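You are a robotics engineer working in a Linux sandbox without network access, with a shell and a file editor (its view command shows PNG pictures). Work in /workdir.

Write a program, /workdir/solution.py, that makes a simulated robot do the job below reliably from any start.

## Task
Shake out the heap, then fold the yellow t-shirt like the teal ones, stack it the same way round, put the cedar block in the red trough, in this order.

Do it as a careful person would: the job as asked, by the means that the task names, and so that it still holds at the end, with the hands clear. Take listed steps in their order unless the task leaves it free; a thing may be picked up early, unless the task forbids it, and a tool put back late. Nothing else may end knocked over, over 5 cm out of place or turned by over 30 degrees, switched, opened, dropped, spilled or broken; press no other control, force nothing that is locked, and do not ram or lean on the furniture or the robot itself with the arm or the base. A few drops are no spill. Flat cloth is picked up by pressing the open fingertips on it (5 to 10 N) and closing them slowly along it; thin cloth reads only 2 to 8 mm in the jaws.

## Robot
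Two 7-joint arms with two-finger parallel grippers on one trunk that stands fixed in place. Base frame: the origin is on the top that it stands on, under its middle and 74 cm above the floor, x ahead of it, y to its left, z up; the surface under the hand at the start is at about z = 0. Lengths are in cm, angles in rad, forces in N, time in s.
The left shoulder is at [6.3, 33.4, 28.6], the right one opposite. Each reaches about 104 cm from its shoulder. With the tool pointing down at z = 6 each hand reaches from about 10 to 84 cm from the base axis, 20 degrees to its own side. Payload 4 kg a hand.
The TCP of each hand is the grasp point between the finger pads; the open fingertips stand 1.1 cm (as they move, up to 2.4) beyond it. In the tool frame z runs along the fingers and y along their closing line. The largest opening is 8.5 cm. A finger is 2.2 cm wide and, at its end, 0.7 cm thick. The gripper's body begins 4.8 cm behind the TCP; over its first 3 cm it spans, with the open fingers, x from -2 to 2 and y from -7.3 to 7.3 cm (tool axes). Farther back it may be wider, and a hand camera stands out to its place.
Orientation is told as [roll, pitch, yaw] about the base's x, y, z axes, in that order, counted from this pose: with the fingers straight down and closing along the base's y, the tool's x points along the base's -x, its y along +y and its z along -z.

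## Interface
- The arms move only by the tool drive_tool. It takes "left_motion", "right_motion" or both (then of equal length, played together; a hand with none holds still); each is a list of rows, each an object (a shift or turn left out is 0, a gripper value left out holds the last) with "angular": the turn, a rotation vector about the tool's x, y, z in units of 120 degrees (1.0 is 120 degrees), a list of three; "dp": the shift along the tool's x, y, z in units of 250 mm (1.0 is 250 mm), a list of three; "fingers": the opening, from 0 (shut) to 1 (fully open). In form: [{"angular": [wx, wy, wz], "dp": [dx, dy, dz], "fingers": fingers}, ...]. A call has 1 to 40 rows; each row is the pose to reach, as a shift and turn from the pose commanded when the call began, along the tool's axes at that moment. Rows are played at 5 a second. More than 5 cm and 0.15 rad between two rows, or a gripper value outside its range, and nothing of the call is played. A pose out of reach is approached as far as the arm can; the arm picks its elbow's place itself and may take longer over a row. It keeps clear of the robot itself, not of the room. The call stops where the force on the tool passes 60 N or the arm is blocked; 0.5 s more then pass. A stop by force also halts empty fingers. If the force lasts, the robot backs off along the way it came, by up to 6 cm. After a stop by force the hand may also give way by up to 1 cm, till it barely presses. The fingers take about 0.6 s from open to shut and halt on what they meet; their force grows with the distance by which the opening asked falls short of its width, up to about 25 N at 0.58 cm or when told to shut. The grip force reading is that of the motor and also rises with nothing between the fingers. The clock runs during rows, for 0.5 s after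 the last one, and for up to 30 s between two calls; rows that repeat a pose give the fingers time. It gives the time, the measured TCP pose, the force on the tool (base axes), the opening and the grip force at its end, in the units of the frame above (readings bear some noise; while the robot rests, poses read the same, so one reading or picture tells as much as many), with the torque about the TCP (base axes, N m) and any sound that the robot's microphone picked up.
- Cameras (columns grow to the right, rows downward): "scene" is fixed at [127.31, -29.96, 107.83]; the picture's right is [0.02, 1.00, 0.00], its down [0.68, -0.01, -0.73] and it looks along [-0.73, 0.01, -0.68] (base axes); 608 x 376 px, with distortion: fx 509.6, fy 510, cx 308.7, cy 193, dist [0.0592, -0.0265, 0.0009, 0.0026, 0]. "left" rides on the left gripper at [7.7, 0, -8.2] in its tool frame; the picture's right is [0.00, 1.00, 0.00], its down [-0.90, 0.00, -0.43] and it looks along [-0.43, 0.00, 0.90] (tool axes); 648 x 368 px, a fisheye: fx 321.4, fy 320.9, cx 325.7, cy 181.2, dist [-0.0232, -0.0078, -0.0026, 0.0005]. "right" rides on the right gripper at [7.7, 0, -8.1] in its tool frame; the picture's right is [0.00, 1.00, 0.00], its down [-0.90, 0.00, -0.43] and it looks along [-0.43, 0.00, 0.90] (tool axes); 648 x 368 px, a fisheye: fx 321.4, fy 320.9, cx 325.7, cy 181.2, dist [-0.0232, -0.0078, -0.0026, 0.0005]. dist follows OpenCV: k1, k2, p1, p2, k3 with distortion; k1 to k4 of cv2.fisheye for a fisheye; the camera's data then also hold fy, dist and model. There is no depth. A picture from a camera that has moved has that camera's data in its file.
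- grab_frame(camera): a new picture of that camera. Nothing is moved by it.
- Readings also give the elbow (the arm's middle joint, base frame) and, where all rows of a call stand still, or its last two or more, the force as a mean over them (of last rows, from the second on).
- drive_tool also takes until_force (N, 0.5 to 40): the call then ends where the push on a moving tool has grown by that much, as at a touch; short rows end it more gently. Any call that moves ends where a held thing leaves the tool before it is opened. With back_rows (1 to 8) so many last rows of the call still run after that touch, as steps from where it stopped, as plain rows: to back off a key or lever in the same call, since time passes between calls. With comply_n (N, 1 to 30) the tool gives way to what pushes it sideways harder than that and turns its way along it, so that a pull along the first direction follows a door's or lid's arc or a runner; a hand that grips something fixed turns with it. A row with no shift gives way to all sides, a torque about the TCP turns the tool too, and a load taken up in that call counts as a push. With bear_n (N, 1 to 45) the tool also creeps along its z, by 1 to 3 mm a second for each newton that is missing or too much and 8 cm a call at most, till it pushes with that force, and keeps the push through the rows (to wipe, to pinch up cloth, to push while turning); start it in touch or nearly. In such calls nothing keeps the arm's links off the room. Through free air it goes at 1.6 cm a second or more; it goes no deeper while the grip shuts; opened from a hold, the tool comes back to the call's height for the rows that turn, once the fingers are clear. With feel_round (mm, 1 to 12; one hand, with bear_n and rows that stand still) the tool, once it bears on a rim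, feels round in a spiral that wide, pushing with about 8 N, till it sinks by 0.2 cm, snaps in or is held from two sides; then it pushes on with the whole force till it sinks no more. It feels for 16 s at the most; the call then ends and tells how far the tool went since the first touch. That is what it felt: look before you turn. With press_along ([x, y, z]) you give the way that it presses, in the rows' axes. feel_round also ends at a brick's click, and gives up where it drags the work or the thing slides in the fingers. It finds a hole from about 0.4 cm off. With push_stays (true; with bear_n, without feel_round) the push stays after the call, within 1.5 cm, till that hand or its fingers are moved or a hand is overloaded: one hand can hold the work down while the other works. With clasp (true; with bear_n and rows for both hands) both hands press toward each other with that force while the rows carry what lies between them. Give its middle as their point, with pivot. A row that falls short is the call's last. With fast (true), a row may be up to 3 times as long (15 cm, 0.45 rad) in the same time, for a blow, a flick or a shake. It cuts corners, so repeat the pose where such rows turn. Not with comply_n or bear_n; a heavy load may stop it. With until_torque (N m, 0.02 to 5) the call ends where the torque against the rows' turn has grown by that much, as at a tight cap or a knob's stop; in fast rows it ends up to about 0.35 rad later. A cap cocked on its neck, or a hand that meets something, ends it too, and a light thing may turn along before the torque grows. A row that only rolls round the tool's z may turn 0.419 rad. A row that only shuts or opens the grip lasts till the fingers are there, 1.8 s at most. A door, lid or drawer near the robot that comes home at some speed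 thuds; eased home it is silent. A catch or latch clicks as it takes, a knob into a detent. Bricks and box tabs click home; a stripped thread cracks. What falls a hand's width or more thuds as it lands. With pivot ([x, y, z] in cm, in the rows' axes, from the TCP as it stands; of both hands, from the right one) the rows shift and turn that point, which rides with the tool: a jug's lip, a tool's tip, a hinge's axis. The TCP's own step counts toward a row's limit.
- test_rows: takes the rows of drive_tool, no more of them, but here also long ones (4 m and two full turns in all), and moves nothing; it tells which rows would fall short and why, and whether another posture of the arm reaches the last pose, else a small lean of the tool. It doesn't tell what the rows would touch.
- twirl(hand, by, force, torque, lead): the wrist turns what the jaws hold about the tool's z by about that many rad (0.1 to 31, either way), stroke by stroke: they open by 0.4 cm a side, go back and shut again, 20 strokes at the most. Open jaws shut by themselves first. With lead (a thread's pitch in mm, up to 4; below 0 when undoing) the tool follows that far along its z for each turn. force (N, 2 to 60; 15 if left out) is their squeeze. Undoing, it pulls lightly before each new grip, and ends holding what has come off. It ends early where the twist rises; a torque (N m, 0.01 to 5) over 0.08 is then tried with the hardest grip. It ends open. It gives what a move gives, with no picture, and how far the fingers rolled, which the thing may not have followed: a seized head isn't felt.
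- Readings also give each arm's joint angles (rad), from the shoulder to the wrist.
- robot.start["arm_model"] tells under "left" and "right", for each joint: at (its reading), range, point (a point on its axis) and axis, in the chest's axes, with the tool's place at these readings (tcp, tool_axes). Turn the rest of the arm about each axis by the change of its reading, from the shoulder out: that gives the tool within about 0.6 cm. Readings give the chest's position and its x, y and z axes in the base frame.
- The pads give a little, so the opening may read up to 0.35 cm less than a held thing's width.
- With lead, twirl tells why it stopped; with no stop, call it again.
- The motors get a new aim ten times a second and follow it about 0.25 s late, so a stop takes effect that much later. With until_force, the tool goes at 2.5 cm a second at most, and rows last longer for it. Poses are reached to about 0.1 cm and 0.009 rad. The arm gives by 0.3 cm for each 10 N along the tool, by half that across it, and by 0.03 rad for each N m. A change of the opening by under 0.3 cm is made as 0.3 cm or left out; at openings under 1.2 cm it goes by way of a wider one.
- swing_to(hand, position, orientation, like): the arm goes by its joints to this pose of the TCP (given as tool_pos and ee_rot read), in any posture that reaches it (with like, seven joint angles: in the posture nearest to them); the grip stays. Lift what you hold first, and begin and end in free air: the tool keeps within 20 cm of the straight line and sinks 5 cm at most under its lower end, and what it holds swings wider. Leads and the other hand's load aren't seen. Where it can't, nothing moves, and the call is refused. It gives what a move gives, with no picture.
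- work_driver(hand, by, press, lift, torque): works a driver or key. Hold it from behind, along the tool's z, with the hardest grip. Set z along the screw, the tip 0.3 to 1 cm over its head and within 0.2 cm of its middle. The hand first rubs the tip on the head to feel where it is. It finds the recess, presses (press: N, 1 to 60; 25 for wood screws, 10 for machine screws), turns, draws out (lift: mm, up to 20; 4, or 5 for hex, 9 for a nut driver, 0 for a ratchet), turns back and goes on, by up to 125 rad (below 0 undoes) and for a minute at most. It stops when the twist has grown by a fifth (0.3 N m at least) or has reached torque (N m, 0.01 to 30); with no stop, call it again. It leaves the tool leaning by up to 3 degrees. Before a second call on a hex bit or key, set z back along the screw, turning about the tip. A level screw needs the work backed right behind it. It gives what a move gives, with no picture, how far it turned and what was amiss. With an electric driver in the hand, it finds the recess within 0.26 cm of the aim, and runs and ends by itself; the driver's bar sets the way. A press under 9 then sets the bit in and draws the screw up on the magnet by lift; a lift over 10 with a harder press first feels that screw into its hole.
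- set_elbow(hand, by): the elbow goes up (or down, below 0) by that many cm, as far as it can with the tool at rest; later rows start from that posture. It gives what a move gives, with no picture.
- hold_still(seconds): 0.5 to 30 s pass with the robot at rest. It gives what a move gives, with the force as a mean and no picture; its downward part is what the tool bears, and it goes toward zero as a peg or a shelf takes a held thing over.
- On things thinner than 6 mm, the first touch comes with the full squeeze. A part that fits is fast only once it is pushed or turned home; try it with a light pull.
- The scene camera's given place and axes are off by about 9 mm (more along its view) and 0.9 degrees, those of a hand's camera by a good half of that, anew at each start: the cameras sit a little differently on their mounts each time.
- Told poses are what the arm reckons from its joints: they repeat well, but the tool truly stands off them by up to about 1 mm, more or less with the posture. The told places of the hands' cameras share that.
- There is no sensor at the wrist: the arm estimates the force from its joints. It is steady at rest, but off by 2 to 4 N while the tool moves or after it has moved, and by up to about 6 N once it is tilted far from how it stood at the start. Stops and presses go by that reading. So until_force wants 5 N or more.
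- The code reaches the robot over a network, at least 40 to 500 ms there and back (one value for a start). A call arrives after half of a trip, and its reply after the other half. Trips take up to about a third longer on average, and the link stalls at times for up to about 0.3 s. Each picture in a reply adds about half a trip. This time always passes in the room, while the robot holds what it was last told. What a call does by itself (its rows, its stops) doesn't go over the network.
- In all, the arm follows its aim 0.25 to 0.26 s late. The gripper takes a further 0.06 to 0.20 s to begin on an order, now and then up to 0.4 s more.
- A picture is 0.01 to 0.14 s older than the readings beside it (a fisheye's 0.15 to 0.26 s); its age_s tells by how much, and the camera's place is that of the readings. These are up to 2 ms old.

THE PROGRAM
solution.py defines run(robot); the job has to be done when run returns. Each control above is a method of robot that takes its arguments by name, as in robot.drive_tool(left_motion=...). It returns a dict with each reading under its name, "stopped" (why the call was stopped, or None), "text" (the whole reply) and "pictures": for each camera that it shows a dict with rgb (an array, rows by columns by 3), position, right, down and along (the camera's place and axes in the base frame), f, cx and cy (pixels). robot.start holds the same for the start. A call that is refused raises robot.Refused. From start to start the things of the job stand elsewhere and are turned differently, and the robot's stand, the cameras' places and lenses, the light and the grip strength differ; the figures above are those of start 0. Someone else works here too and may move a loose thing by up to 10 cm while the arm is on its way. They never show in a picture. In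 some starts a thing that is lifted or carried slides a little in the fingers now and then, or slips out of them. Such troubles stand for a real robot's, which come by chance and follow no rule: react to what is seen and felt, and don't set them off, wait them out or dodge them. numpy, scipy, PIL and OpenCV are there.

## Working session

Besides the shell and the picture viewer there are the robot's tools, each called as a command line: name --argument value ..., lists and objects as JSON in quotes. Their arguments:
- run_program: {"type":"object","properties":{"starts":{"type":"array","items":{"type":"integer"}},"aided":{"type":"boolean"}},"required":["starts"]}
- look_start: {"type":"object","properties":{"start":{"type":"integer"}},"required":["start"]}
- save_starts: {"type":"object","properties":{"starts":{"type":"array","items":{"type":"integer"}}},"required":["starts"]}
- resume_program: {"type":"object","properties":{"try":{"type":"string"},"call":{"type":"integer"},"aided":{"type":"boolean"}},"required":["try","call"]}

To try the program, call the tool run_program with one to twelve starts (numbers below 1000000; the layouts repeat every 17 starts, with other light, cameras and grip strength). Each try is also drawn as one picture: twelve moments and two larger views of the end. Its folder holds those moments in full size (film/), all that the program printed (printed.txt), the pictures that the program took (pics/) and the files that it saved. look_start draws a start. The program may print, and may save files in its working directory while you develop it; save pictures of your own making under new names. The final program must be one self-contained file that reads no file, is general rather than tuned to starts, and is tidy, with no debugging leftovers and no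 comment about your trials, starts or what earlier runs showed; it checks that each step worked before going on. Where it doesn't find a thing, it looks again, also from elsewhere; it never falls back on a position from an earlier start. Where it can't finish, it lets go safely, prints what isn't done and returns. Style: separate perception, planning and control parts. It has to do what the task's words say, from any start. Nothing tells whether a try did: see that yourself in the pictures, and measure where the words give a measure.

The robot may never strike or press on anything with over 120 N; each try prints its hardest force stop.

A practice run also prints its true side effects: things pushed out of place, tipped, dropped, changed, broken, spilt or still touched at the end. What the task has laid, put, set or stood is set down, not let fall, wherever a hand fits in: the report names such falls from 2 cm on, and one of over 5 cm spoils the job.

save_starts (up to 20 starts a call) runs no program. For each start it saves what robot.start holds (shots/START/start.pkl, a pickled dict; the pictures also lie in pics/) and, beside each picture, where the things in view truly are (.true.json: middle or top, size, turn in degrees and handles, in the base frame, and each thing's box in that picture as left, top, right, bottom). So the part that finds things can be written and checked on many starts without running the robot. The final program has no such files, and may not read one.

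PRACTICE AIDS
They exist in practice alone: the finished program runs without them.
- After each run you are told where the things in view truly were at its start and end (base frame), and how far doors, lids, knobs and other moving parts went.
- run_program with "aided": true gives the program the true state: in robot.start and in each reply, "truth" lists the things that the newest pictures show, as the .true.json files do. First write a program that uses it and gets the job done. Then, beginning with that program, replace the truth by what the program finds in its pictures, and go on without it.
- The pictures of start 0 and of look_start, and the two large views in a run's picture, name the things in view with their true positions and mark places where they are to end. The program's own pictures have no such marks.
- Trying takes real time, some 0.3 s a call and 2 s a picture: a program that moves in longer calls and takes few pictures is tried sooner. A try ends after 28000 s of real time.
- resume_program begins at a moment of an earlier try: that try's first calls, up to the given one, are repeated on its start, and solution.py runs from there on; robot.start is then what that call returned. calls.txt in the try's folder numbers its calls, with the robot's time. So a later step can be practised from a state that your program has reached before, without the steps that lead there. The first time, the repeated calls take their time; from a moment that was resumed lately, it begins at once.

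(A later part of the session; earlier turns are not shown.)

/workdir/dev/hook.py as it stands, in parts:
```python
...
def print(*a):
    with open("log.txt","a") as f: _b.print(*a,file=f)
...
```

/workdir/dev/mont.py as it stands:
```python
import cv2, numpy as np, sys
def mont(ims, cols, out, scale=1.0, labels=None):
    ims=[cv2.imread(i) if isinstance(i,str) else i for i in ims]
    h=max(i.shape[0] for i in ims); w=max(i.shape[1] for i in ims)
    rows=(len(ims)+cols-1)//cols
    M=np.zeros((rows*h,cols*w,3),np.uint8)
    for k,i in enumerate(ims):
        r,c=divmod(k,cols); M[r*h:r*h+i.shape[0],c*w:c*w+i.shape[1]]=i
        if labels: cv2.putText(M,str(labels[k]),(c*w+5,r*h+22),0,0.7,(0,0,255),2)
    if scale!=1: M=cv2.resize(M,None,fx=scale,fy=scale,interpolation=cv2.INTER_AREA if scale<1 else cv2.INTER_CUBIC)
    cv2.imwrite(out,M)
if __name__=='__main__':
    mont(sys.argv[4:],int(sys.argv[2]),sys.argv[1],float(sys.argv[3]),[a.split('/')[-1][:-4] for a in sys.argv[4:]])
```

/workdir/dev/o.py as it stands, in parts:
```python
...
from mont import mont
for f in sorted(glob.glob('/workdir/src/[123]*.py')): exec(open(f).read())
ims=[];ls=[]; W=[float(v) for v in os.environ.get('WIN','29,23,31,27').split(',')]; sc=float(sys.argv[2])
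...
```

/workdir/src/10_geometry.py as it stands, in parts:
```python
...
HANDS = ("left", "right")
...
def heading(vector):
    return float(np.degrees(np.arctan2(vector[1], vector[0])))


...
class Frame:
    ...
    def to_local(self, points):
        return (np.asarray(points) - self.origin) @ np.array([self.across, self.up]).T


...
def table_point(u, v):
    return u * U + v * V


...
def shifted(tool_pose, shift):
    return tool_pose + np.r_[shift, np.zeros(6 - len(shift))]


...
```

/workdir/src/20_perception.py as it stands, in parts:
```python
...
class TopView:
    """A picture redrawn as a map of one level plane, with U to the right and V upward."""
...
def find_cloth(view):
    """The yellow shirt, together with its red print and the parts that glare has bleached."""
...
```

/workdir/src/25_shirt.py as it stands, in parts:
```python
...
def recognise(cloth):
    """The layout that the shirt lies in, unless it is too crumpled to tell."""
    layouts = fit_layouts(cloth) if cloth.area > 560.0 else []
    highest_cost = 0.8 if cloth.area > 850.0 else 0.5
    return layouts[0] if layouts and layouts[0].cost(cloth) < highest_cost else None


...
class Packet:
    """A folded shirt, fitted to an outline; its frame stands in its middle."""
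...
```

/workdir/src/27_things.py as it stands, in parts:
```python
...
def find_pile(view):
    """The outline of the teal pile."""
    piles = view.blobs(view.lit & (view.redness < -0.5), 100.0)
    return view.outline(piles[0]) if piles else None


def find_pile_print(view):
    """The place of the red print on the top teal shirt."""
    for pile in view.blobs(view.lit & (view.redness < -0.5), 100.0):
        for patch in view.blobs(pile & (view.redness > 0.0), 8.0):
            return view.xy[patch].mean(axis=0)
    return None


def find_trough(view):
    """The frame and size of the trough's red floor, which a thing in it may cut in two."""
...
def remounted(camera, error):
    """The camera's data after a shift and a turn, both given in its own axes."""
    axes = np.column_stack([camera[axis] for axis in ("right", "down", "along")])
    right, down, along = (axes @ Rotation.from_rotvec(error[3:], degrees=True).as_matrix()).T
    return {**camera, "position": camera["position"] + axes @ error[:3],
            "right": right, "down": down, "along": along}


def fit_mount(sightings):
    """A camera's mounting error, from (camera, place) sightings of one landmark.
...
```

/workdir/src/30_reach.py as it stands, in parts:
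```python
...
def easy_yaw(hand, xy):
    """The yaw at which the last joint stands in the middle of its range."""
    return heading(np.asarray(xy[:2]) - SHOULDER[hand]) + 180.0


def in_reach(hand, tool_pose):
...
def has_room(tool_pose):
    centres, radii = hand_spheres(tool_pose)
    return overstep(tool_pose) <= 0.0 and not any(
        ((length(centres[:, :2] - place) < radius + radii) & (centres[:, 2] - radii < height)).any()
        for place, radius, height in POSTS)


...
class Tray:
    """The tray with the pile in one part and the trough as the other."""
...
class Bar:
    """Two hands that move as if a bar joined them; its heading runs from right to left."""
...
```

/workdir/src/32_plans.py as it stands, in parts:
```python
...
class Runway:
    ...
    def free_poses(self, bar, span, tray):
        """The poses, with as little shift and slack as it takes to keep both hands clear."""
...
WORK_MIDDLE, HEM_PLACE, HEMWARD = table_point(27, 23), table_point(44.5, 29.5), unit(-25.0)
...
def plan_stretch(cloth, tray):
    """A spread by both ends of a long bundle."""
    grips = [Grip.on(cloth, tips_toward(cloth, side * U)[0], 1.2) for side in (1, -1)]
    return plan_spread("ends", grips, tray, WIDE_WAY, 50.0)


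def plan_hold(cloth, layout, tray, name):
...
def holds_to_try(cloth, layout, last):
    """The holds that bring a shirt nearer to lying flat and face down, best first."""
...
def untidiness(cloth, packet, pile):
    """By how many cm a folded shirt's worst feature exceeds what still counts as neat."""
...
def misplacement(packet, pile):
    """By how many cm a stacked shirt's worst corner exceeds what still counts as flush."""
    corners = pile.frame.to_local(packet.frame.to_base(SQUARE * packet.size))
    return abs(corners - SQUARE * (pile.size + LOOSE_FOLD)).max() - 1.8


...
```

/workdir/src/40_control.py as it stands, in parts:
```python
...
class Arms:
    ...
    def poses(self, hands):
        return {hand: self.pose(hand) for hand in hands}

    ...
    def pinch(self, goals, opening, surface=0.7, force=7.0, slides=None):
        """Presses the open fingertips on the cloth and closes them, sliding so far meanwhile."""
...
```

run_program --starts '[112,113,114,115,116,117,118,119,120,121,122,123]' --aided false

```text
start 112: the program ran to its end; ended at 437 s after 151 calls; force stops 0; side effects: none; picture: runs/023_start112/film.png
truly, at the start (base frame, cm): yellow t-shirt middle [11.1, -18.0, 3.5], its own corners (two of the hem, then the upper outer ends) [[15.8, -10.2, 1.5], [9.0, -15.2, 0.2], [1.0, -17.8, 0.1], [20.2, -21.5, 0.4]], the middle of its top edge [7.9, -26.9, 0.4], 22% lying open; cedar block middle [53.1, -55.7, 1.2], turned 109.0 degrees; red trough top [44.4, -38.7, 0.4], turned -49.0 degrees; folded teal t-shirt middle [32.3, -49.8, 3.4], turned -47.0 degrees; folded teal t-shirt middle [32.4, -49.1, 1.4], turned -50.0 degrees; drawer tray middle [35.3, -46.7, 0.9], turned -49.0 degrees
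truly, at the end (base frame, cm): yellow t-shirt middle [31.2, -50.5, 5.5], its own corners (two of the hem, then the upper outer ends) [[33.3, -42.9, 5.4], [39.3, -47.1, 5.0], [31.5, -47.7, 5.3], [33.1, -52.3, 5.4]], the middle of its top edge [39.3, -42.8, 4.7], 30% lying open; cedar block middle [44.6, -38.5, 1.6], turned 131.0 degrees; red trough top [44.4, -38.7, 0.4], turned -49.0 degrees; folded teal t-shirt middle [32.3, -49.8, 3.4], turned -47.0 degrees; drawer tray middle [35.3, -46.7, 0.9], turned -49.0 degrees; folded teal t-shirt middle [32.4, -49.1, 1.4], turned -50.0 degrees; orange napkin middle [69.7, -45.9, 1.8], its own corners [[69.0, -43.9, 0.1], [78.8, -40.4, 0.1], [62.8, -51.3, 4.0], [59.1, -54.5, 0.1]], 22% lying open

start 113: the program ran to its end; ended at 781 s after 286 calls; force stops 0; side effects: none; picture: runs/023_start113/film.png
truly, at the start (base frame, cm): yellow t-shirt middle [11.1, -18.0, 3.5], its own corners (two of the hem, then the upper outer ends) [[15.8, -10.2, 1.5], [9.0, -15.2, 0.2], [1.0, -17.8, 0.1], [20.2, -21.5, 0.4]], the middle of its top edge [7.9, -26.9, 0.4], 22% lying open; cedar block middle [55.2, -58.7, 1.2], turned 122.0 degrees; red trough top [46.6, -37.5, 0.4], turned -45.0 degrees; folded teal t-shirt middle [35.2, -49.3, 3.4], turned -44.0 degrees; folded teal t-shirt middle [35.2, -48.5, 1.4], turned -47.0 degrees; drawer tray middle [37.9, -46.0, 0.9], turned -45.0 degrees; orange napkin middle [69.7, -45.9, 1.8], its own corners [[69.0, -43.9, 0.1], [78.8, -40.4, 0.1], [62.8, -51.3, 4.0], [59.1, -54.5, 0.1]], 22% lying open
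truly, at the end (base frame, cm): yellow t-shirt middle [34.8, -50.2, 5.6], its own corners (two of the hem, then the upper outer ends) [[37.7, -42.7, 5.5], [40.9, -48.0, 5.6], [36.7, -50.4, 5.0], [35.6, -50.5, 6.4]], the middle of its top edge [41.4, -42.2, 4.6], 30% lying open; cedar block middle [46.6, -37.5, 1.6], turned 136.0 degrees; red trough top [46.6, -37.5, 0.4], turned -45.0 degrees; folded teal t-shirt middle [35.2, -49.3, 3.4], turned -44.0 degrees; drawer tray middle [37.9, -46.0, 0.9], turned -45.0 degrees; folded teal t-shirt middle [35.2, -48.5, 1.4], turned -47.0 degrees; orange napkin middle [69.7, -45.9, 1.8], its own corners [[69.0, -43.9, 0.1], [78.8, -40.4, 0.1], [62.8, -51.3, 4.0], [59.1, -54.5, 0.1]], 22% lying open
A step failed: there is no room to lay the shirt down

start 114: the program ran to its end; ended at 529 s after 184 calls; force stops 0; side effects: none; picture: runs/023_start114/film.png
truly, at the start (base frame, cm): yellow t-shirt middle [11.1, -18.0, 3.5], its own corners (two of the hem, then the upper outer ends) [[15.8, -10.2, 1.5], [9.0, -15.2, 0.2], [1.0, -17.8, 0.1], [20.2, -21.5, 0.4]], the middle of its top edge [7.9, -26.9, 0.4], 22% lying open; cedar block middle [51.8, -61.4, 1.2], turned 117.0 degrees; red trough top [45.1, -40.0, 0.4], turned -44.0 degrees; folded teal t-shirt middle [34.0, -52.1, 3.4], turned -43.0 degrees; folded teal t-shirt middle [34.1, -51.3, 1.4], turned -45.0 degrees; drawer tray middle [36.7, -48.7, 0.9], turned -44.0 degrees; orange napkin middle [69.7, -45.9, 1.8], its own corners [[69.0, -43.9, 0.1], [78.8, -40.4, 0.1], [62.8, -51.3, 4.0], [59.1, -54.5, 0.1]], 22% lying open
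truly, at the end (base frame, cm): yellow t-shirt middle [32.9, -52.4, 5.7], its own corners (two of the hem, then the upper outer ends) [[36.8, -44.9, 5.5], [39.7, -51.2, 5.5], [35.6, -53.8, 5.2], [30.1, -52.4, 5.0]], the middle of its top edge [39.8, -44.9, 4.6], 28% lying open; cedar block middle [45.2, -39.8, 1.6], turned 137.0 degrees; red trough top [45.1, -40.0, 0.4], turned -44.0 degrees; folded teal t-shirt middle [34.0, -52.1, 3.4], turned -43.0 degrees; drawer tray middle [36.7, -48.7, 0.9], turned -44.0 degrees; folded teal t-shirt middle [34.1, -51.2, 1.4], turned -45.0 degrees; orange napkin middle [69.7, -45.9, 1.8], its own corners [[69.0, -43.9, 0.1], [78.8, -40.4, 0.1], [62.8, -51.3, 4.0], [59.1, -54.5, 0.1]], 22% lying open

start 115: the program ran to its end; ended at 1690 s after 585 calls; force stops 0; side effects: none; picture: runs/023_start115/film.png
truly, at the start (base frame, cm): yellow t-shirt middle [11.1, -18.0, 3.5], its own corners (two of the hem, then the upper outer ends) [[15.8, -10.2, 1.5], [9.0, -15.2, 0.2], [1.0, -17.8, 0.1], [20.2, -21.5, 0.4]], the middle of its top edge [7.9, -26.9, 0.4], 22% lying open; cedar block middle [56.6, -59.7, 1.2], turned 158.0 degrees; red trough top [45.8, -37.5, 0.4], turned -46.0 degrees; folded teal t-shirt middle [34.4, -49.2, 3.4], turned -44.0 degrees; folded teal t-shirt middle [34.4, -48.4, 1.4], turned -47.0 degrees; drawer tray middle [37.2, -46.0, 0.9], turned -46.0 degrees
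truly, at the end (base frame, cm): yellow t-shirt middle [33.6, -50.9, 5.8], its own corners (two of the hem, then the upper outer ends) [[36.3, -43.8, 4.6], [40.0, -48.8, 5.5], [33.2, -50.8, 6.7], [28.1, -49.0, 5.6]], the middle of its top edge [40.9, -42.4, 4.6], 31% lying open; cedar block middle [45.5, -37.5, 1.6], turned -135.0 degrees; red trough top [45.5, -37.5, 0.4], turned -45.0 degrees; folded teal t-shirt middle [34.2, -49.3, 3.4], turned -44.0 degrees; drawer tray middle [37.0, -46.0, 0.9], turned -45.0 degrees; folded teal t-shirt middle [34.3, -48.5, 1.4], turned -46.0 degrees; orange napkin middle [69.7, -45.9, 1.8], its own corners [[69.0, -43.9, 0.1], [78.8, -40.4, 0.1], [62.8, -51.3, 4.0], [59.1, -54.5, 0.1]], 22% lying open
A step failed: the fold is not neat
A step failed: the block has been moved

start 116: the program ran to its end; ended at 2344 s after 752 calls; force stops 0; side effects: none; picture: runs/023_start116/film.png
truly, at the start (base frame, cm): yellow t-shirt middle [11.1, -18.0, 3.5], its own corners (two of the hem, then the upper outer ends) [[15.8, -10.2, 1.5], [9.0, -15.2, 0.2], [1.0, -17.8, 0.1], [20.2, -21.5, 0.4]], the middle of its top edge [7.9, -26.9, 0.4], 22% lying open; cedar block middle [48.8, -63.1, 1.2], turned 107.0 degrees; red trough top [43.0, -32.6, 0.4], turned -32.0 degrees; folded teal t-shirt middle [34.6, -46.7, 3.4], turned -31.0 degrees; folded teal t-shirt middle [34.2, -45.7, 1.4], turned -34.0 degrees; drawer tray middle [36.6, -42.9, 0.9], turned -32.0 degrees; creased napkin middle [81.8, 16.8, 14.0], its own corners [[101.6, 16.4, 14.0], [83.7, 35.4, 14.0], [64.0, 17.6, 14.2], [81.8, -1.3, 14.0]], 100% lying open; orange napkin middle [69.7, -45.9, 1.8], its own corners [[69.0, -43.9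, 0.1], [78.8, -40.4, 0.1], [62.8, -51.3, 4.0], [59.1, -54.5, 0.1]], 22% lying open; ironing board middle [74.3, 24.7, -30.1], turned 135.0 degrees
truly, at the end (base frame, cm): yellow t-shirt middle [34.3, -48.1, 5.7], its own corners (two of the hem, then the upper outer ends) [[35.5, -41.7, 5.0], [40.9, -44.0, 5.5], [37.3, -52.3, 6.1], [31.7, -45.7, 5.5]], the middle of its top edge [40.6, -38.8, 4.7], 29% lying open; cedar block middle [43.0, -32.7, 1.6], turned 148.0 degrees; red trough top [43.0, -32.6, 0.4], turned -32.0 degrees; folded teal t-shirt middle [34.6, -46.7, 3.4], turned -31.0 degrees; folded teal t-shirt middle [34.2, -45.7, 1.4], turned -34.0 degrees; drawer tray middle [36.6, -42.9, 0.9], turned -32.0 degrees; orange napkin middle [69.7, -45.9, 1.8], its own corners [[69.0, -43.9, 0.1], [78.8, -40.4, 0.1], [62.8, -51.3, 4.0], [59.1, -54.5, 0.1]], 22% lying open
A step failed: the cloth is not in the fingers
A step failed: stopped in row 4 (right hand): the held thing left the tool; the commanded pose is now the measured one
A step failed: the cloth is not in the fingers
A step failed: the shirt does not lie neatly on the pile
A step failed: the fold is not neat
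A step failed: the fold is not neat
A step failed: the cloth is not in the fingers

start 117: the program ran to its end; ended at 2135 s after 733 calls; force stops 0; side effects: none; picture: runs/023_start117/film.png
truly, at the start (base frame, cm): yellow t-shirt middle [11.1, -18.0, 3.5], its own corners (two of the hem, then the upper outer ends) [[15.8, -10.2, 1.5], [9.0, -15.2, 0.2], [1.0, -17.8, 0.1], [20.2, -21.5, 0.4]], the middle of its top edge [7.9, -26.9, 0.4], 22% lying open; cedar block middle [48.5, -63.0, 1.2], turned 169.0 degrees; red trough top [44.3, -37.3, 0.4], turned -48.0 degrees; folded teal t-shirt middle [32.3, -48.4, 3.4], turned -47.0 degrees; drawer tray middle [35.2, -45.3, 0.9], turned -48.0 degrees; folded teal t-shirt middle [32.3, -47.7, 1.4], turned -50.0 degrees; orange napkin middle [69.7, -45.9, 1.8], its own corners [[69.0, -43.9, 0.1], [78.8, -40.4, 0.1], [62.8, -51.3, 4.0], [59.1, -54.5, 0.1]], 22% lying open; creased napkin middle [81.8, 16.8, 14.0], its own corners [[101.6, 16.4, 14.0], [83.7, 35.4, 14.0], [64.0, 17.6, 14.2], [81.8, -1.3, 14.0]], 100% lying open; ironing board middle [74.3, 24.7, -30.1], turned 135.0 degrees
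truly, at the end (base frame, cm): yellow t-shirt middle [31.1, -48.8, 5.6], its own corners (two of the hem, then the upper outer ends) [[35.0, -40.1, 5.1], [39.7, -47.6, 5.4], [31.3, -51.3, 5.5], [24.6, -46.7, 5.4]], the middle of its top edge [39.2, -42.1, 4.6], 28% lying open; cedar block middle [43.9, -37.6, 1.6], turned -49.0 degrees; red trough top [44.3, -37.3, 0.4], turned -48.0 degrees; folded teal t-shirt middle [32.3, -48.4, 3.4], turned -47.0 degrees; drawer tray middle [35.2, -45.3, 0.9], turned -48.0 degrees; folded teal t-shirt middle [32.3, -47.7, 1.4], turned -50.0 degrees; orange napkin middle [69.7, -45.9, 1.8], its own corners [[69.0, -43.9, 0.1], [78.8, -40.4, 0.1], [62.8, -51.3, 4.0], [59.1, -54.5, 0.1]], 22% lying open
A step failed: there is no room to lay the shirt down
A step failed: stopped in row 4 (right hand): the held thing left the tool; the commanded pose is now the measured one
A step failed: the shirt does not lie neatly on the pile
A step failed: the shirt does not lie neatly on the pile
A step failed: the shirt does not lie neatly on the pile

start 118: the program ran to its end; ended at 1103 s after 367 calls; force stops 0; side effects: none; picture: runs/023_start118/film.png
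truly, at the start (base frame, cm): yellow t-shirt middle [9.9, -18.3, 3.0], its own corners (two of the hem, then the upper outer ends) [[12.6, -13.1, 0.2], [17.9, -17.0, 0.2], [15.9, -23.7, 0.2], [6.3, -18.2, 0.1]], the middle of its top edge [13.7, -21.8, 3.8], 21% lying open; cedar block middle [55.8, -59.3, 1.2], turned 170.0 degrees; red trough top [42.7, -38.4, 0.4], turned -44.0 degrees; folded teal t-shirt middle [31.5, -50.5, 3.4], turned -43.0 degrees; folded teal t-shirt middle [31.6, -49.7, 1.4], turned -45.0 degrees; drawer tray middle [34.2, -47.1, 0.9], turned -44.0 degrees; orange napkin middle [69.7, -45.9, 1.8], its own corners [[69.0, -43.9, 0.1], [78.8, -40.4, 0.1], [62.8, -51.3, 4.0], [59.1, -54.5, 0.1]], 22% lying open
truly, at the end (base frame, cm): yellow t-shirt middle [30.4, -51.2, 5.6], its own corners (two of the hem, then the upper outer ends) [[33.3, -43.9, 5.3], [37.2, -50.3, 5.2], [33.7, -50.9, 5.0], [25.7, -49.7, 5.3]], the middle of its top edge [37.7, -43.0, 4.6], 28% lying open; cedar block middle [42.6, -38.8, 1.6], turned -44.0 degrees; red trough top [42.7, -38.4, 0.4], turned -44.0 degrees; folded teal t-shirt middle [31.5, -50.5, 3.4], turned -43.0 degrees; drawer tray middle [34.3, -47.1, 0.9], turned -44.0 degrees; folded teal t-shirt middle [31.6, -49.7, 1.4], turned -45.0 degrees; orange napkin middle [69.7, -45.9, 1.8], its own corners [[69.0, -43.9, 0.1], [78.8, -40.4, 0.1], [62.8, -51.3, 4.0], [59.1, -54.5, 0.1]], 22% lying open
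A step failed: there is no room to lay the shirt down
A step failed: a side fold is crooked
A step failed: the cloth is not in the fingers

start 119: the program ran to its end; ended at 434 s after 148 calls; force stops 0; side effects: none; picture: runs/023_start119/film.png
truly, at the start (base frame, cm): yellow t-shirt middle [9.9, -18.3, 3.0], its own corners (two of the hem, then the upper outer ends) [[12.6, -13.1, 0.2], [17.9, -17.0, 0.2], [15.9, -23.7, 0.2], [6.3, -18.2, 0.1]], the middle of its top edge [13.7, -21.8, 3.8], 21% lying open; cedar block middle [54.4, -55.9, 1.2], turned 173.0 degrees; red trough top [46.8, -35.9, 0.4], turned -50.0 degrees; folded teal t-shirt middle [34.6, -46.7, 3.4], turned -49.0 degrees; folded teal t-shirt middle [34.6, -46.0, 1.4], turned -51.0 degrees; drawer tray middle [37.6, -43.7, 0.9], turned -50.0 degrees; orange napkin middle [69.7, -45.9, 1.8], its own corners [[69.0, -43.9, 0.1], [78.8, -40.4, 0.1], [62.8, -51.3, 4.0], [59.1, -54.5, 0.1]], 22% lying open
truly, at the end (base frame, cm): yellow t-shirt middle [33.2, -46.2, 5.8], its own corners (two of the hem, then the upper outer ends) [[34.3, -39.2, 4.9], [40.1, -45.6, 5.3], [34.1, -45.2, 5.2], [29.2, -42.3, 6.3]], the middle of its top edge [41.2, -39.9, 4.6], 27% lying open; cedar block middle [46.9, -35.9, 1.6], turned -139.0 degrees; red trough top [46.8, -35.9, 0.4], turned -50.0 degrees; folded teal t-shirt middle [34.6, -46.7, 3.4], turned -49.0 degrees; drawer tray middle [37.6, -43.7, 0.9], turned -50.0 degrees; folded teal t-shirt middle [34.6, -46.0, 1.4], turned -51.0 degrees; orange napkin middle [69.7, -45.9, 1.8], its own corners [[69.0, -43.9, 0.1], [78.8, -40.4, 0.1], [62.8, -51.3, 4.0], [59.1, -54.5, 0.1]], 22% lying open

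start 120: the program ran to its end; ended at 931 s after 324 calls; force stops 0; side effects: none; picture: runs/023_start120/film.png
truly, at the start (base frame, cm): yellow t-shirt middle [11.1, -18.0, 3.5], its own corners (two of the hem, then the upper outer ends) [[15.8, -10.2, 1.5], [9.0, -15.2, 0.2], [1.0, -17.8, 0.1], [20.2, -21.5, 0.4]], the middle of its top edge [7.9, -26.9, 0.4], 22% lying open; cedar block middle [55.5, -59.1, 1.2], turned 116.0 degrees; red trough top [44.3, -35.5, 0.4], turned -42.0 degrees; folded teal t-shirt middle [33.6, -48.0, 3.4], turned -41.0 degrees; folded teal t-shirt middle [33.6, -47.1, 1.4], turned -43.0 degrees; drawer tray middle [36.2, -44.5, 0.9], turned -42.0 degrees; orange napkin middle [69.7, -45.9, 1.8], its own corners [[69.0, -43.9, 0.1], [78.8, -40.4, 0.1], [62.8, -51.3, 4.0], [59.1, -54.5, 0.1]], 22% lying open
truly, at the end (base frame, cm): yellow t-shirt middle [33.2, -48.8, 5.7], its own corners (two of the hem, then the upper outer ends) [[35.0, -40.3, 5.2], [41.2, -46.6, 5.4], [38.3, -57.0, 5.8], [30.4, -41.1, 6.4]], the middle of its top edge [40.8, -41.4, 4.6], 28% lying open; cedar block middle [44.2, -35.7, 1.6], turned 138.0 degrees; red trough top [44.3, -35.5, 0.4], turned -42.0 degrees; folded teal t-shirt middle [33.6, -48.0, 3.4], turned -41.0 degrees; drawer tray middle [36.2, -44.5, 0.9], turned -42.0 degrees; folded teal t-shirt middle [33.6, -47.1, 1.4], turned -43.0 degrees; orange napkin middle [69.7, -45.9, 1.8], its own corners [[69.0, -43.9, 0.1], [78.8, -40.4, 0.1], [62.8, -51.3, 4.0], [59.1, -54.5, 0.1]], 22% lying open
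A step failed: a side fold is crooked

start 121: the program ran to its end; ended at 1546 s after 539 calls; force stops 0; side effects: none; picture: runs/023_start121/film.png
truly, at the start (base frame, cm): yellow t-shirt middle [9.9, -18.3, 3.0], its own corners (two of the hem, then the upper outer ends) [[12.6, -13.1, 0.2], [17.9, -17.0, 0.2], [15.9, -23.7, 0.2], [6.3, -18.2, 0.1]], the middle of its top edge [13.7, -21.8, 3.8], 21% lying open; cedar block middle [48.9, -64.8, 1.2], turned 130.0 degrees; red trough top [46.2, -36.3, 0.4], turned -49.0 degrees; folded teal t-shirt middle [34.1, -47.4, 3.4], turned -48.0 degrees; folded teal t-shirt middle [34.2, -46.7, 1.4], turned -50.0 degrees; drawer tray middle [37.1, -44.3, 0.9], turned -49.0 degrees
truly, at the end (base frame, cm): yellow t-shirt middle [33.7, -48.0, 5.6], its own corners (two of the hem, then the upper outer ends) [[36.2, -40.7, 5.3], [40.1, -48.2, 5.7], [36.6, -46.6, 4.9], [38.0, -49.3, 6.3]], the middle of its top edge [41.1, -41.2, 4.9], 29% lying open; cedar block middle [46.1, -36.4, 1.6], turned 132.0 degrees; red trough top [46.2, -36.3, 0.4], turned -49.0 degrees; folded teal t-shirt middle [34.1, -47.4, 3.4], turned -48.0 degrees; drawer tray middle [37.1, -44.3, 0.9], turned -49.0 degrees; folded teal t-shirt middle [34.2, -46.7, 1.4], turned -50.0 degrees; orange napkin middle [69.7, -45.9, 1.8], its own corners [[69.0, -43.9, 0.1], [78.8, -40.4, 0.1], [62.8, -51.3, 4.0], [59.1, -54.5, 0.1]], 22% lying open
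A step failed: there is no room to lay the shirt down
A step failed: the fold is not neat
A step failed: the fold is not neat

start 122: the program ran to its end; ended at 519 s after 184 calls; force stops 0; side effects: none; picture: runs/023_start122/film.png
truly, at the start (base frame, cm): yellow t-shirt middle [9.9, -18.3, 3.0], its own corners (two of the hem, then the upper outer ends) [[12.6, -13.1, 0.2], [17.9, -17.0, 0.2], [15.9, -23.7, 0.2], [6.3, -18.2, 0.1]], the middle of its top edge [13.7, -21.8, 3.8], 21% lying open; cedar block middle [54.1, -59.8, 1.2], turned 126.0 degrees; red trough top [43.7, -36.4, 0.4], turned -43.0 degrees; folded teal t-shirt middle [32.8, -48.7, 3.4], turned -42.0 degrees; folded teal t-shirt middle [32.9, -47.9, 1.4], turned -44.0 degrees; drawer tray middle [35.5, -45.3, 0.9], turned -43.0 degrees; orange napkin middle [69.7, -45.9, 1.8], its own corners [[69.0, -43.9, 0.1], [78.8, -40.4, 0.1], [62.8, -51.3, 4.0], [59.1, -54.5, 0.1]], 22% lying open
truly, at the end (base frame, cm): yellow t-shirt middle [32.2, -49.3, 5.6], its own corners (two of the hem, then the upper outer ends) [[33.7, -42.4, 5.5], [37.5, -48.1, 5.5], [35.7, -49.2, 5.4], [32.4, -50.1, 5.9]], the middle of its top edge [39.1, -41.5, 4.6], 29% lying open; cedar block middle [43.6, -36.5, 1.6], turned 137.0 degrees; red trough top [43.7, -36.4, 0.4], turned -43.0 degrees; folded teal t-shirt middle [32.8, -48.7, 3.4], turned -42.0 degrees; drawer tray middle [35.5, -45.3, 0.9], turned -43.0 degrees; folded teal t-shirt middle [32.9, -47.9, 1.4], turned -44.0 degrees; orange napkin middle [69.7, -45.9, 1.8], its own corners [[69.0, -43.9, 0.1], [78.8, -40.4, 0.1], [62.8, -51.3, 4.0], [59.1, -54.5, 0.1]], 22% lying open

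start 123: the program ran to its end; ended at 956 s after 325 calls; force stops 0; side effects: none; picture: runs/023_start123/film.png
truly, at the start (base frame, cm): yellow t-shirt middle [9.9, -18.3, 3.0], its own corners (two of the hem, then the upper outer ends) [[12.6, -13.1, 0.2], [17.9, -17.0, 0.2], [15.9, -23.7, 0.2], [6.3, -18.2, 0.1]], the middle of its top edge [13.7, -21.8, 3.8], 21% lying open; cedar block middle [53.6, -62.2, 1.2], turned 120.0 degrees; red trough top [43.8, -36.0, 0.4], turned -38.0 degrees; folded teal t-shirt middle [34.1, -49.1, 3.4], turned -37.0 degrees; folded teal t-shirt middle [33.8, -48.1, 1.4], turned -39.0 degrees; drawer tray middle [36.4, -45.5, 0.9], turned -38.0 degrees; orange napkin middle [69.7, -45.9, 1.8], its own corners [[69.0, -43.9, 0.1], [78.8, -40.4, 0.1], [62.8, -51.3, 4.0], [59.1, -54.5, 0.1]], 22% lying open
truly, at the end (base frame, cm): yellow t-shirt middle [34.3, -49.8, 5.8], its own corners (two of the hem, then the upper outer ends) [[35.5, -42.3, 5.2], [39.1, -46.8, 5.6], [36.5, -48.6, 5.3], [39.8, -51.0, 6.1]], the middle of its top edge [41.0, -42.8, 4.6], 26% lying open; cedar block middle [43.9, -36.0, 1.6], turned 142.0 degrees; red trough top [43.8, -36.0, 0.4], turned -38.0 degrees; folded teal t-shirt middle [34.1, -49.1, 3.4], turned -37.0 degrees; drawer tray middle [36.4, -45.5, 0.9], turned -38.0 degrees; folded teal t-shirt middle [33.8, -48.1, 1.4], turned -39.0 degrees; orange napkin middle [69.7, -45.9, 1.8], its own corners [[69.0, -43.9, 0.1], [78.8, -40.4, 0.1], [62.8, -51.3, 4.0], [59.1, -54.5, 0.1]], 22% lying open
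A step failed: the fold is not neat
```

```bash
cd /workdir; cat $(ls runs/023_start112/pics/*_right.json | tail -1) | tr -d ' \n' | cut -c1-500; echo; ls runs/023_start112/pics/*.png | wc -l; grep -c grab runs/023_start112/calls.txt; ls runs/023_start112/pics/*.png | xargs -n1 basename | tr '\n' ' ' | cut -c1-700; ls runs/023_start112
```

```text
{"position":[44.22,-38.67,30.02],"right":[-0.1448,-0.9895,-0.0008],"down":[-0.981,0.1435,0.1307],"along":[-0.1292,0.0197,-0.9914],"f":321.4,"cx":325.7,"cy":181.2,"fy":320.9,"dist":[-0.0232,-0.0078,-0.0026,0.0005],"model":"fisheye","age_s":0.23}

32
29
000_left.png 000_right.png 000_scene.png 001_scene.png 004_right.png 007_right.png 010_right.png 013_right.png 015_right.png 018_right.png 021_right.png 023_right.png 026_right.png 029_right.png 030_scene.png 034_left.png 050_right.png 064_right.png 082_right.png 100_right.png 112_right.png 124_right.png 135_right.png 139_right.png 149_right.png 164_right.png 171_right.png 173_right.png 174_scene.png 176_right.png 179_right.png 188_right.png 
calls.txt
film
film.png
pics
printed.txt
solution.py
```

```bash
cd /workdir; cat > dev/conv.py <<'E'
# un-hooked run -> pkl shots + measures
import sys,pickle,glob,os,json
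from multiprocessing import Pool
for f in sorted(glob.glob('/workdir/src/[123]*.py')): exec(open(f).read())
r=lambda x:str(np.round(x,1).tolist()).replace(' ','')
def load(f):
    c={k:np.array(v) if isinstance(v,list) else v for k,v in json.load(open(f[:-4]+'.json')).items()}; c['rgb']=cv2.imread(f)[...,::-1].copy(); return c
def one(d):
    cams=[load(f) for f in sorted(glob.glob(d+'/pics/*_right.png'),key=lambda f:int(f.split('/')[-1].split('_')[0]))[1:]]
    lm=np.array([32,-50,4.5]); S=[]
    for c in cams[:9]:
        p=find_pile_print(TopView(c,lm[:2],22.,4.5))
        if p is not None: lm=np.r_[p,4.5]; S.append((c,lm))
    mount,lm,_=fit_mount(S); out=[]; prev=''; n=0; near=lm[:2]; last=''
    for k,c in enumerate(cams[9:],10):
        z=round(c['position'][2]); c=remounted(c,mount); tag='x'
        if z==46:
            v=TopView(c,near+4*V,30.,lm[2]-.8); o,m=find_pile(v),find_pile_print(v); tag='tray'
            if m is not None: pile=Packet(o,o.mean(0)-m)
        elif z in(56,42):
            tag='flat' if z==56 else 'stack'
            C=find_cloth(TopView(c,table_point(27,23),(42,34),1.5) if z==56 else TopView(c,pile.frame.origin,26.,lm[2]+1.2))
            if z==42 or (prev in('tray','packet') and k>12 and C and C.area<480):
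                tag='packet' if z==56 else 'stack'
                P=Packet(C.edge,HEMWARD if z==56 else pile.frame.up); u=untidiness(C,P,pile)
                so=(abs(P.frame.to_local(C.edge))-P.size/2).max(); pr=C.print_place is not None and r(P.frame.to_local(C.print_place)-(0,P.size[1]/2-11.6))
                if n: out.append(f'({n})'); n=0
                mp=misplacement(P,pile) if z==42 else -9
                last=f" o{r(so)} r{r(P.ragged)} p{pr}"+(f" m{r(mp)}{r(pile.frame.to_local(P.frame.origin))} {r(heading(P.frame.up)-heading(pile.frame.up))}d" if z==42 else '')
                out.append(f"{'T' if z==56 else 'S'}{k}{r(P.size)}"+(f"!{r(u)}"+last if max(u,mp)>0 else ''))
                if z==42: L=pile.frame.to_local(C.edge); last+=f" box{r(np.ptp(L,axis=0))}"
            else: n+=1
        prev=tag; pickle.dump({'cam':c,'truth':None},open(f'{d}/s{k:03d}_right_{tag}.pkl','wb'))
    return d.split('start')[-1]+': '+' '.join(out)+' |'+last
cv2.setNumThreads(1)
for l in Pool(2).map(one,sys.argv[1:]): print(l)
E
python3 dev/conv.py runs/023*; WIN=59,-10,14,14 Z=5.6 python3 dev/o.py 6 1.3 $(for d in runs/023*; do ls $d/*_stack.pkl | tail -1; done)
```

```text
112: (6) T18[17.3,19.2] T19[16.8,19.7] S20[17.3,19.4] S21[17.9,20.0] | o0.6 r0.8 p[-0.3,-0.7] m-1.2[-0.4,0.1] 0.3d box[18.7,20.3]
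113: (17) T29[17.5,20.1] S30[17.6,19.4] S31[18.0,20.1] | o0.5 r0.7 p[-0.5,-0.2] m-1.2[0.3,0.1] 1.0d box[18.7,20.6]
114: (9) T21[16.5,19.7] S22[16.3,19.1]!0.1 o0.6 r0.8 p[-0.8,-0.2] m-0.8[-0.4,-0.1] -0.0d S23[17.0,19.9] | o0.5 r0.8 p[-0.8,-0.2] m-0.8[-0.5,-0.0] -1.3d box[17.6,20.5]
115: (11) T23[17.4,20.0]!0.0 o0.7 r1.0 p[-1.4,0.7] T24[17.4,20.0]!0.0 o0.7 r1.0 p[-1.4,0.7] T25[22.5,17.4]!inf o0.9 r2.1 pFalse T26[12.0,36.2]!inf o3.8 r3.8 pFalse (28) T56[18.5,19.4] T57[18.0,19.9] S58[18.6,19.0] S59[18.8,20.3] | o0.8 r1.2 p[-0.6,0.2] m-0.1[0.0,-0.0] 7.0d box[19.9,22.0]
116: (16) T28[17.8,18.9] S29[17.8,18.6]!0.1 o0.5 r1.3 p[0.6,-0.6] m-0.2[0.4,0.2] 4.0d S30[18.1,19.9]!0.4 o0.3 r2.1 p[0.3,-1.1] m-0.9[0.3,0.3] 1.9d S31[18.2,19.6] (9) T43[16.4,19.8]!0.0 o0.3 r0.7 p[-0.1,0.7] T44[16.4,19.8]!0.0 o0.3 r0.8 p[-0.1,0.7] T45[15.5,22.8]!inf o1.3 r2.4 pFalse (8) T55[16.0,19.4]!0.4 o0.6 r2.0 p[0.7,1.2] T56[16.0,19.4]!0.4 o0.5 r1.9 p[0.7,1.2] T57[14.8,22.5]!inf o1.3 r2.9 pFalse (16) T75[17.0,20.0] S76[17.2,18.7] S77[17.5,20.0] | o0.6 r1.1 p[-0.3,-0.4] m-1.2[0.1,0.2] 2.4d box[18.4,20.5]
117: (20) T32[18.5,20.0] S33[18.7,19.1] S34[19.6,20.1]!0.3 o0.7 r1.1 p[0.0,-0.9] m-0.5[-0.2,0.7] 1.7d S35[19.5,20.0]!0.3 o0.6 r1.1 p[0.0,-0.9] m-0.7[-0.2,0.7] 0.8d (10) T48[18.4,20.4] S49[18.9,19.6] S50[19.6,20.3]!0.4 o0.6 r1.1 p[0.2,-0.6] m0.0[-0.5,-0.1] 2.9d S51[19.6,20.4]!0.3 o0.7 r1.1 p[0.2,-0.6] m-0.1[-0.4,-0.0] 2.9d (9) T63[19.1,20.5] S64[19.0,20.5]!0.2 o1.3 r1.5 p[0.3,-0.9] m0.5[-0.6,-0.1] -7.1d S65[19.6,22.1]!0.8 o1.4 r2.5 p[-0.7,-1.8] m1.3[-0.7,0.3] -8.6d S66[19.4,22.3]!0.8 o1.0 r2.5 p[-0.6,-1.9] m1.2[-0.6,0.3] -9.3d (9) T78[17.1,19.4] S79[17.0,19.0]!0.5 o1.6 r1.6 p[0.5,-0.8] m-0.4[-0.4,0.1] 3.3d S80[17.5,19.8]!0.5 o1.6 r1.6 p[-0.1,-1.0] m-0.6[-0.5,0.1] 2.3d S81[17.3,19.8] | o0.5 r0.8 p[0.0,-1.0] m-0.6[-0.5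,0.1] 2.1d box[18.4,20.6]
118: (24) T36[16.4,20.6]!0.0 o0.3 r1.7 p[-0.4,-0.1] S37[16.2,19.9]!0.2 o0.8 r1.4 p[-0.4,-0.4] m-0.7[0.0,-0.1] -1.4d S38[16.5,20.6] | o0.5 r1.7 p[-0.5,-0.7] m-0.7[-0.1,0.1] -2.1d box[17.3,21.2]
119: (6) T18[16.3,20.6]!0.0 o0.3 r0.9 p[-0.4,0.4] S19[16.1,18.5]!0.2 o1.0 r1.0 p[0.1,0.6] m0.1[-0.6,0.5] -3.9d S20[17.1,19.3]!-0.4 o0.6 r1.3 p[-0.1,0.1] m0.1[-0.9,0.6] -4.6d | o0.6 r1.3 p[-0.1,0.1] m0.1[-0.9,0.6] -4.6d box[18.2,19.8]
120: (21) T33[17.0,20.2] S34[17.1,18.8] S35[17.4,19.5] | o1.1 r1.1 p[-0.5,-1.0] m-0.7[0.1,0.3] 4.2d box[18.9,20.4]
121: (14) T26[18.1,20.0]!0.2 o0.4 r1.6 p[-0.0,-1.7] T27[18.1,19.7] T28[21.2,17.3]!inf o2.4 r5.2 pFalse T29[16.3,33.8]!inf o2.5 r3.8 pFalse T30[12.4,36.6]!inf o1.8 r2.5 pFalse (11) T43[16.4,19.5]!0.0 o0.6 r0.7 p[-0.9,0.1] T44[16.3,19.4]!0.0 o0.4 r0.7 p[-0.9,0.1] T45[22.6,18.3]!inf o1.2 r5.1 pFalse T46[11.4,38.2]!inf o3.3 r3.5 pFalse (6) T54[16.9,20.2] S55[17.1,19.1] S56[17.6,20.0] | o0.4 r0.6 p[0.0,0.7] m-1.5[-0.1,0.0] 1.3d box[18.1,20.6]
122: (9) T21[17.0,20.3] S22[17.0,18.6] S23[17.6,20.0] | o0.4 r0.9 p[-0.0,0.4] m-1.1[-0.1,0.2] 2.5d box[18.1,21.1]
123: (6) T18[17.5,20.5]!0.1 o0.3 r0.8 p[0.5,1.6] T19[17.4,20.5]!0.2 o0.2 r0.8 p[0.5,1.7] T20[23.6,18.3]!inf o1.3 r1.5 pFalse T21[12.6,37.2]!15.9 o1.8 r2.9 p[1.6,-9.4] T22[14.7,36.0]!inf o1.6 r2.9 pFalse T23[11.3,36.9]!inf o2.2 r3.3 pFalse T24[12.2,37.0]!inf o2.8 r2.8 pFalse (9) T35[16.4,19.8]!0.0 o0.3 r1.3 p[0.6,0.6] S36[16.0,18.2]!0.5 o0.5 r0.9 p[0.6,0.6] m-0.4[0.4,0.3] 0.3d S37[16.4,18.9] | o0.8 r0.8 p[0.5,0.4] m-0.6[0.5,0.4] -0.1d box[17.5,19.2]
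```

View /workdir/dev/m0.png

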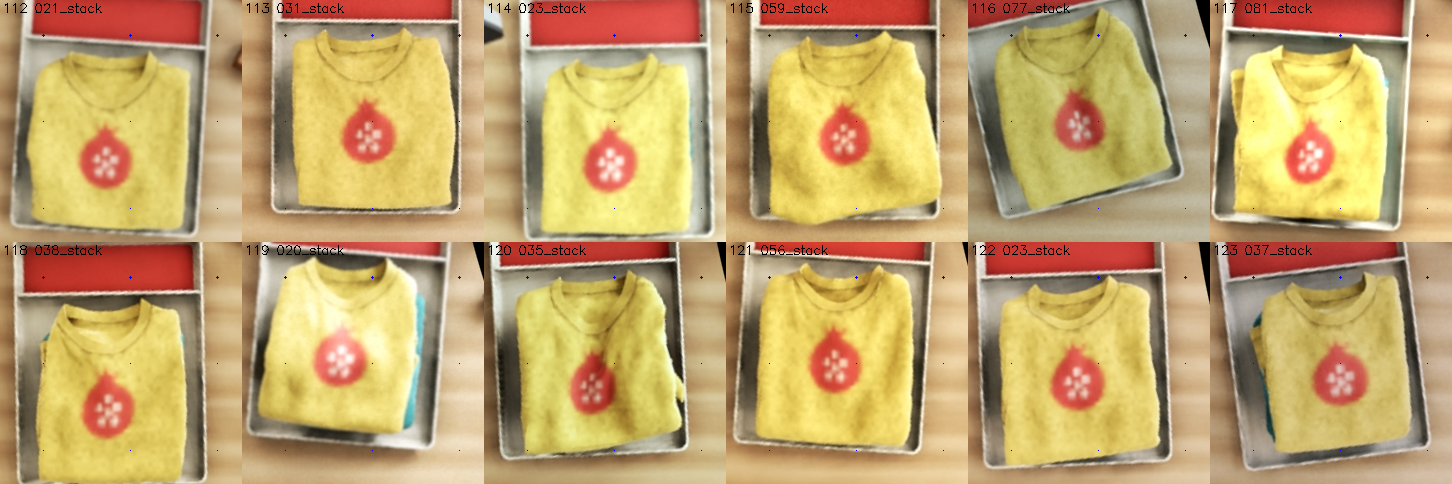

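```bash
cd /workdir; WIN=30,22,34,30 FIT=1 python3 dev/o.py 8 0.42 $(ls runs/023_start115/s0{2[5-9],3?,4?,5[0-3]}_*.pkl)
```

```text
(no output)
```

View /workdir/dev/m0.png

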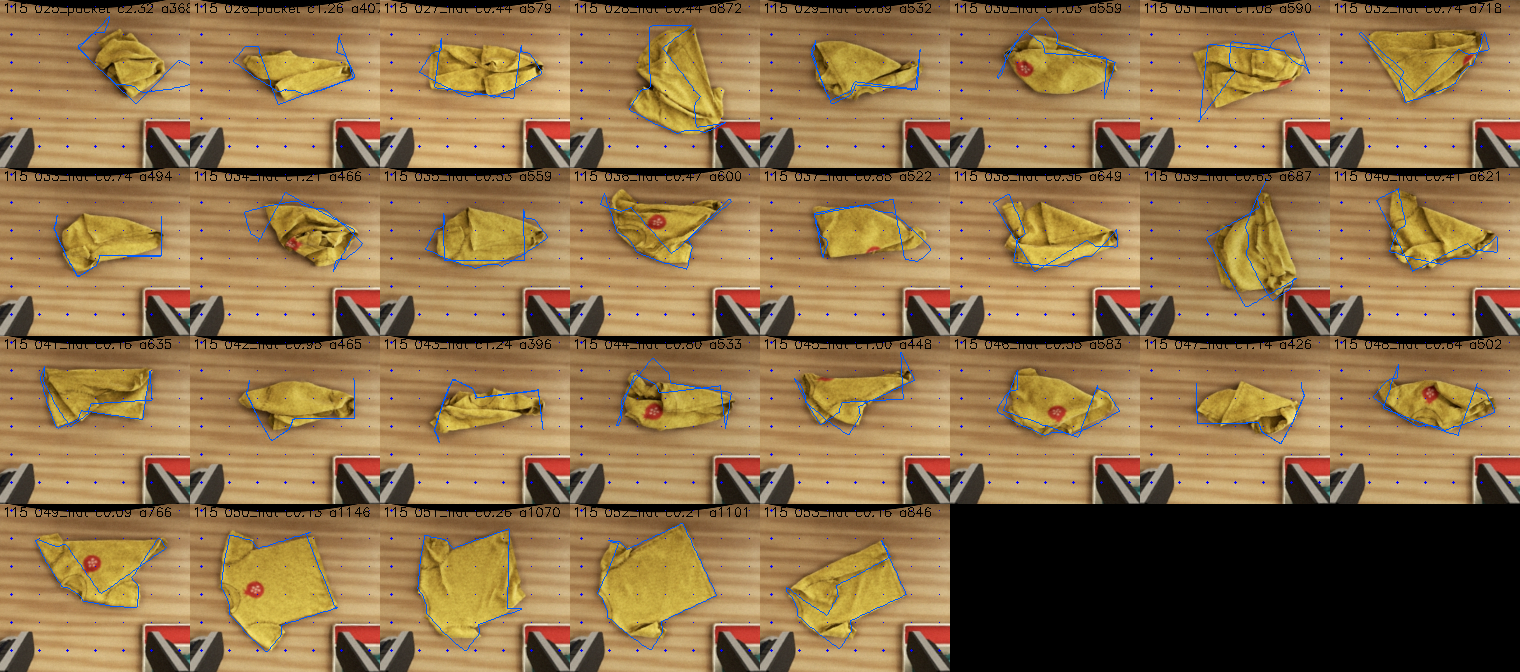

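```bash
cd /workdir; cat > dev/t12.py <<'E'
import sys,pickle,glob,time
from multiprocessing import Pool
for f in sorted(glob.glob('/workdir/src/[123]*.py')): exec(open(f).read())
def one(d):
    out=[]
    cam=pickle.load(open(sorted(glob.glob(d+'/s*_tray.pkl'))[0],'rb'))['cam']; v=TopView(cam,(34,-48),30,3.7)
    o,m=find_pile(v),find_pile_print(v); tray=Tray(Packet(o,o.mean(0)-m),4.5,*find_trough(TopView(cam,(34,-48),34,1.1)))
    for f in sorted(glob.glob(d+'/s*_flat.pkl'))[:16]:
        C=find_cloth(TopView(pickle.load(open(f,'rb'))['cam'],table_point(27,23),(42,34),.7)); L=recognise(C)
        sps=[plan_stretch(C,tray)] if C.area<750 else []
        if L: sps+=[next(filter(None,(plan_hold(C,L,tray,n) for n in holds_to_try(C,L,None))),None)]
        for sp in filter(None,sps):
            bar=Bar(sp.pinch.poses)
            for extra in (0,12):
                span=min(bar.span+extra,48.4)
                if sp.way.free_poses(bar,span,tray) is None:
                    st=sp.way.poses(bar,span)
                    out.append((f[9:22],sp.name,round(span),[[(int(in_reach(h,p[h])),int(has_room(p[h])),round(p[h][3]-easy_yaw(h,p[h]))) for h in HANDS] for p in st])); break
    return out
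cv2.setNumThreads(1)
for o in Pool(2).map(one,sys.argv[1:]):
    for l in o: print(str(l).replace(' ',''))
E
time python3 dev/t12.py runs/023_start{113,117,118,121}
```

```text
real	0m9.729s
user	0m17.282s
sys	0m0.558s
```

```bash
cd /workdir; python3 - <<'E'
s=open('dev/t12.py').read()
s=s.replace("[:16]","[:26]").replace("""            bar=Bar(sp.pinch.poses)
            for extra in (0,12):
""","""            for extra,dy in ((-3,0),(-1,2),(-1,-2),(5,2),(5,-2),(30,0)):
                bar=Bar({h:shifted(p,(0,0,0,dy)) for h,p in sp.pinch.poses.items()})
""").replace("sp.name,round(span),","sp.name,round(span),extra,dy,")
open('dev/t12.py','w').write(s)
E
python3 dev/t12.py runs/023_start{113,117,118,121} | head -20; for s in 113 121; do awk '{printf "%s ", substr($4,1,1) sprintf("%.0f",$2-p); p=$2; if($4=="grab_frame") printf "#%s\n",$1}' runs/023_start$s/calls.txt | sed -n '14,22p'; echo; done
```

```text
s6 s4 d2 d2 d4 d4 d4 d3 s2 d1 g0 #36
s2 d2 d2 d3 d4 d4 d3 s2 d1 g0 #46
s3 s5 d1 d2 d3 d2 d1 d3 d4 d3 s3 s4 d1 g0 #60
s5 s5 d2 d2 d3 d1 d1 d3 d3 s7 d4 d4 d4 d4 s2 d2 g0 #77
s5 d2 d2 d5 d4 d4 d3 s2 d1 g0 #87
s3 d2 d2 d3 d4 d4 d3 s2 d1 g0 #97
s2 d2 d2 d3 d4 d4 d3 s2 d1 g0 #107
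s3 s5 d2 d2 d3 d2 d1 d3 d4 d4 s5 s4 d1 g0 #121
s5 d2 d2 d4 d4 d4 d3 s2 d1 g0 #131

s6 s3 d2 d2 d4 d4 d4 d4 s3 d1 g0 #36
s9 s5 d2 d2 d3 d2 d1 d3 d4 d3 s3 s7 d1 g0 #50
s3 s6 d2 d2 d4 d1 d3 d5 d4 s4 s5 d1 g0 #63
s3 s6 d2 d2 d3 d1 d2 d4 d3 s6 s2 d1 g0 #76
s2 s4 d2 d2 d4 d1 d4 d3 s4 d3 d4 d4 d3 s3 d1 g0 #92
s3 d2 d2 d4 d4 d4 d3 s2 d1 g0 #102
s2 d2 d2 d3 d4 d4 d4 s2 d1 g0 #112
s3 d2 d2 d4 d4 d4 d3 s2 d1 g0 #122
s9 s5 d2 d2 d3 d2 d1 d4 d4 d4 s3 s8 d1 g0 #136
multiprocessing.pool.RemoteTraceback: 
"""
Traceback (most recent call last):
  File "/workdir/dev/t12.py", line 9, in one
    C=find_cloth(TopView(pickle.load(open(f,'rb'))['cam'],table_point(27,23),(42,34),.7)); L=recognise(C)
                                                                                             ~~~~~~~~~^^^
  File "<string>", line 93, in recognise
AttributeError: 'NoneType' object has no attribute 'area'
"""

The above exception was the direct cause of the following exception:

Traceback (most recent call last):
  File "/workdir/dev/t12.py", line 21, in <module>
    for o in Pool(2).map(one,sys.argv[1:]):
             ~~~~~~~~~~~^^^^^^^^^^^^^^^^^^
AttributeError: 'NoneType' object has no attribute 'area'
```

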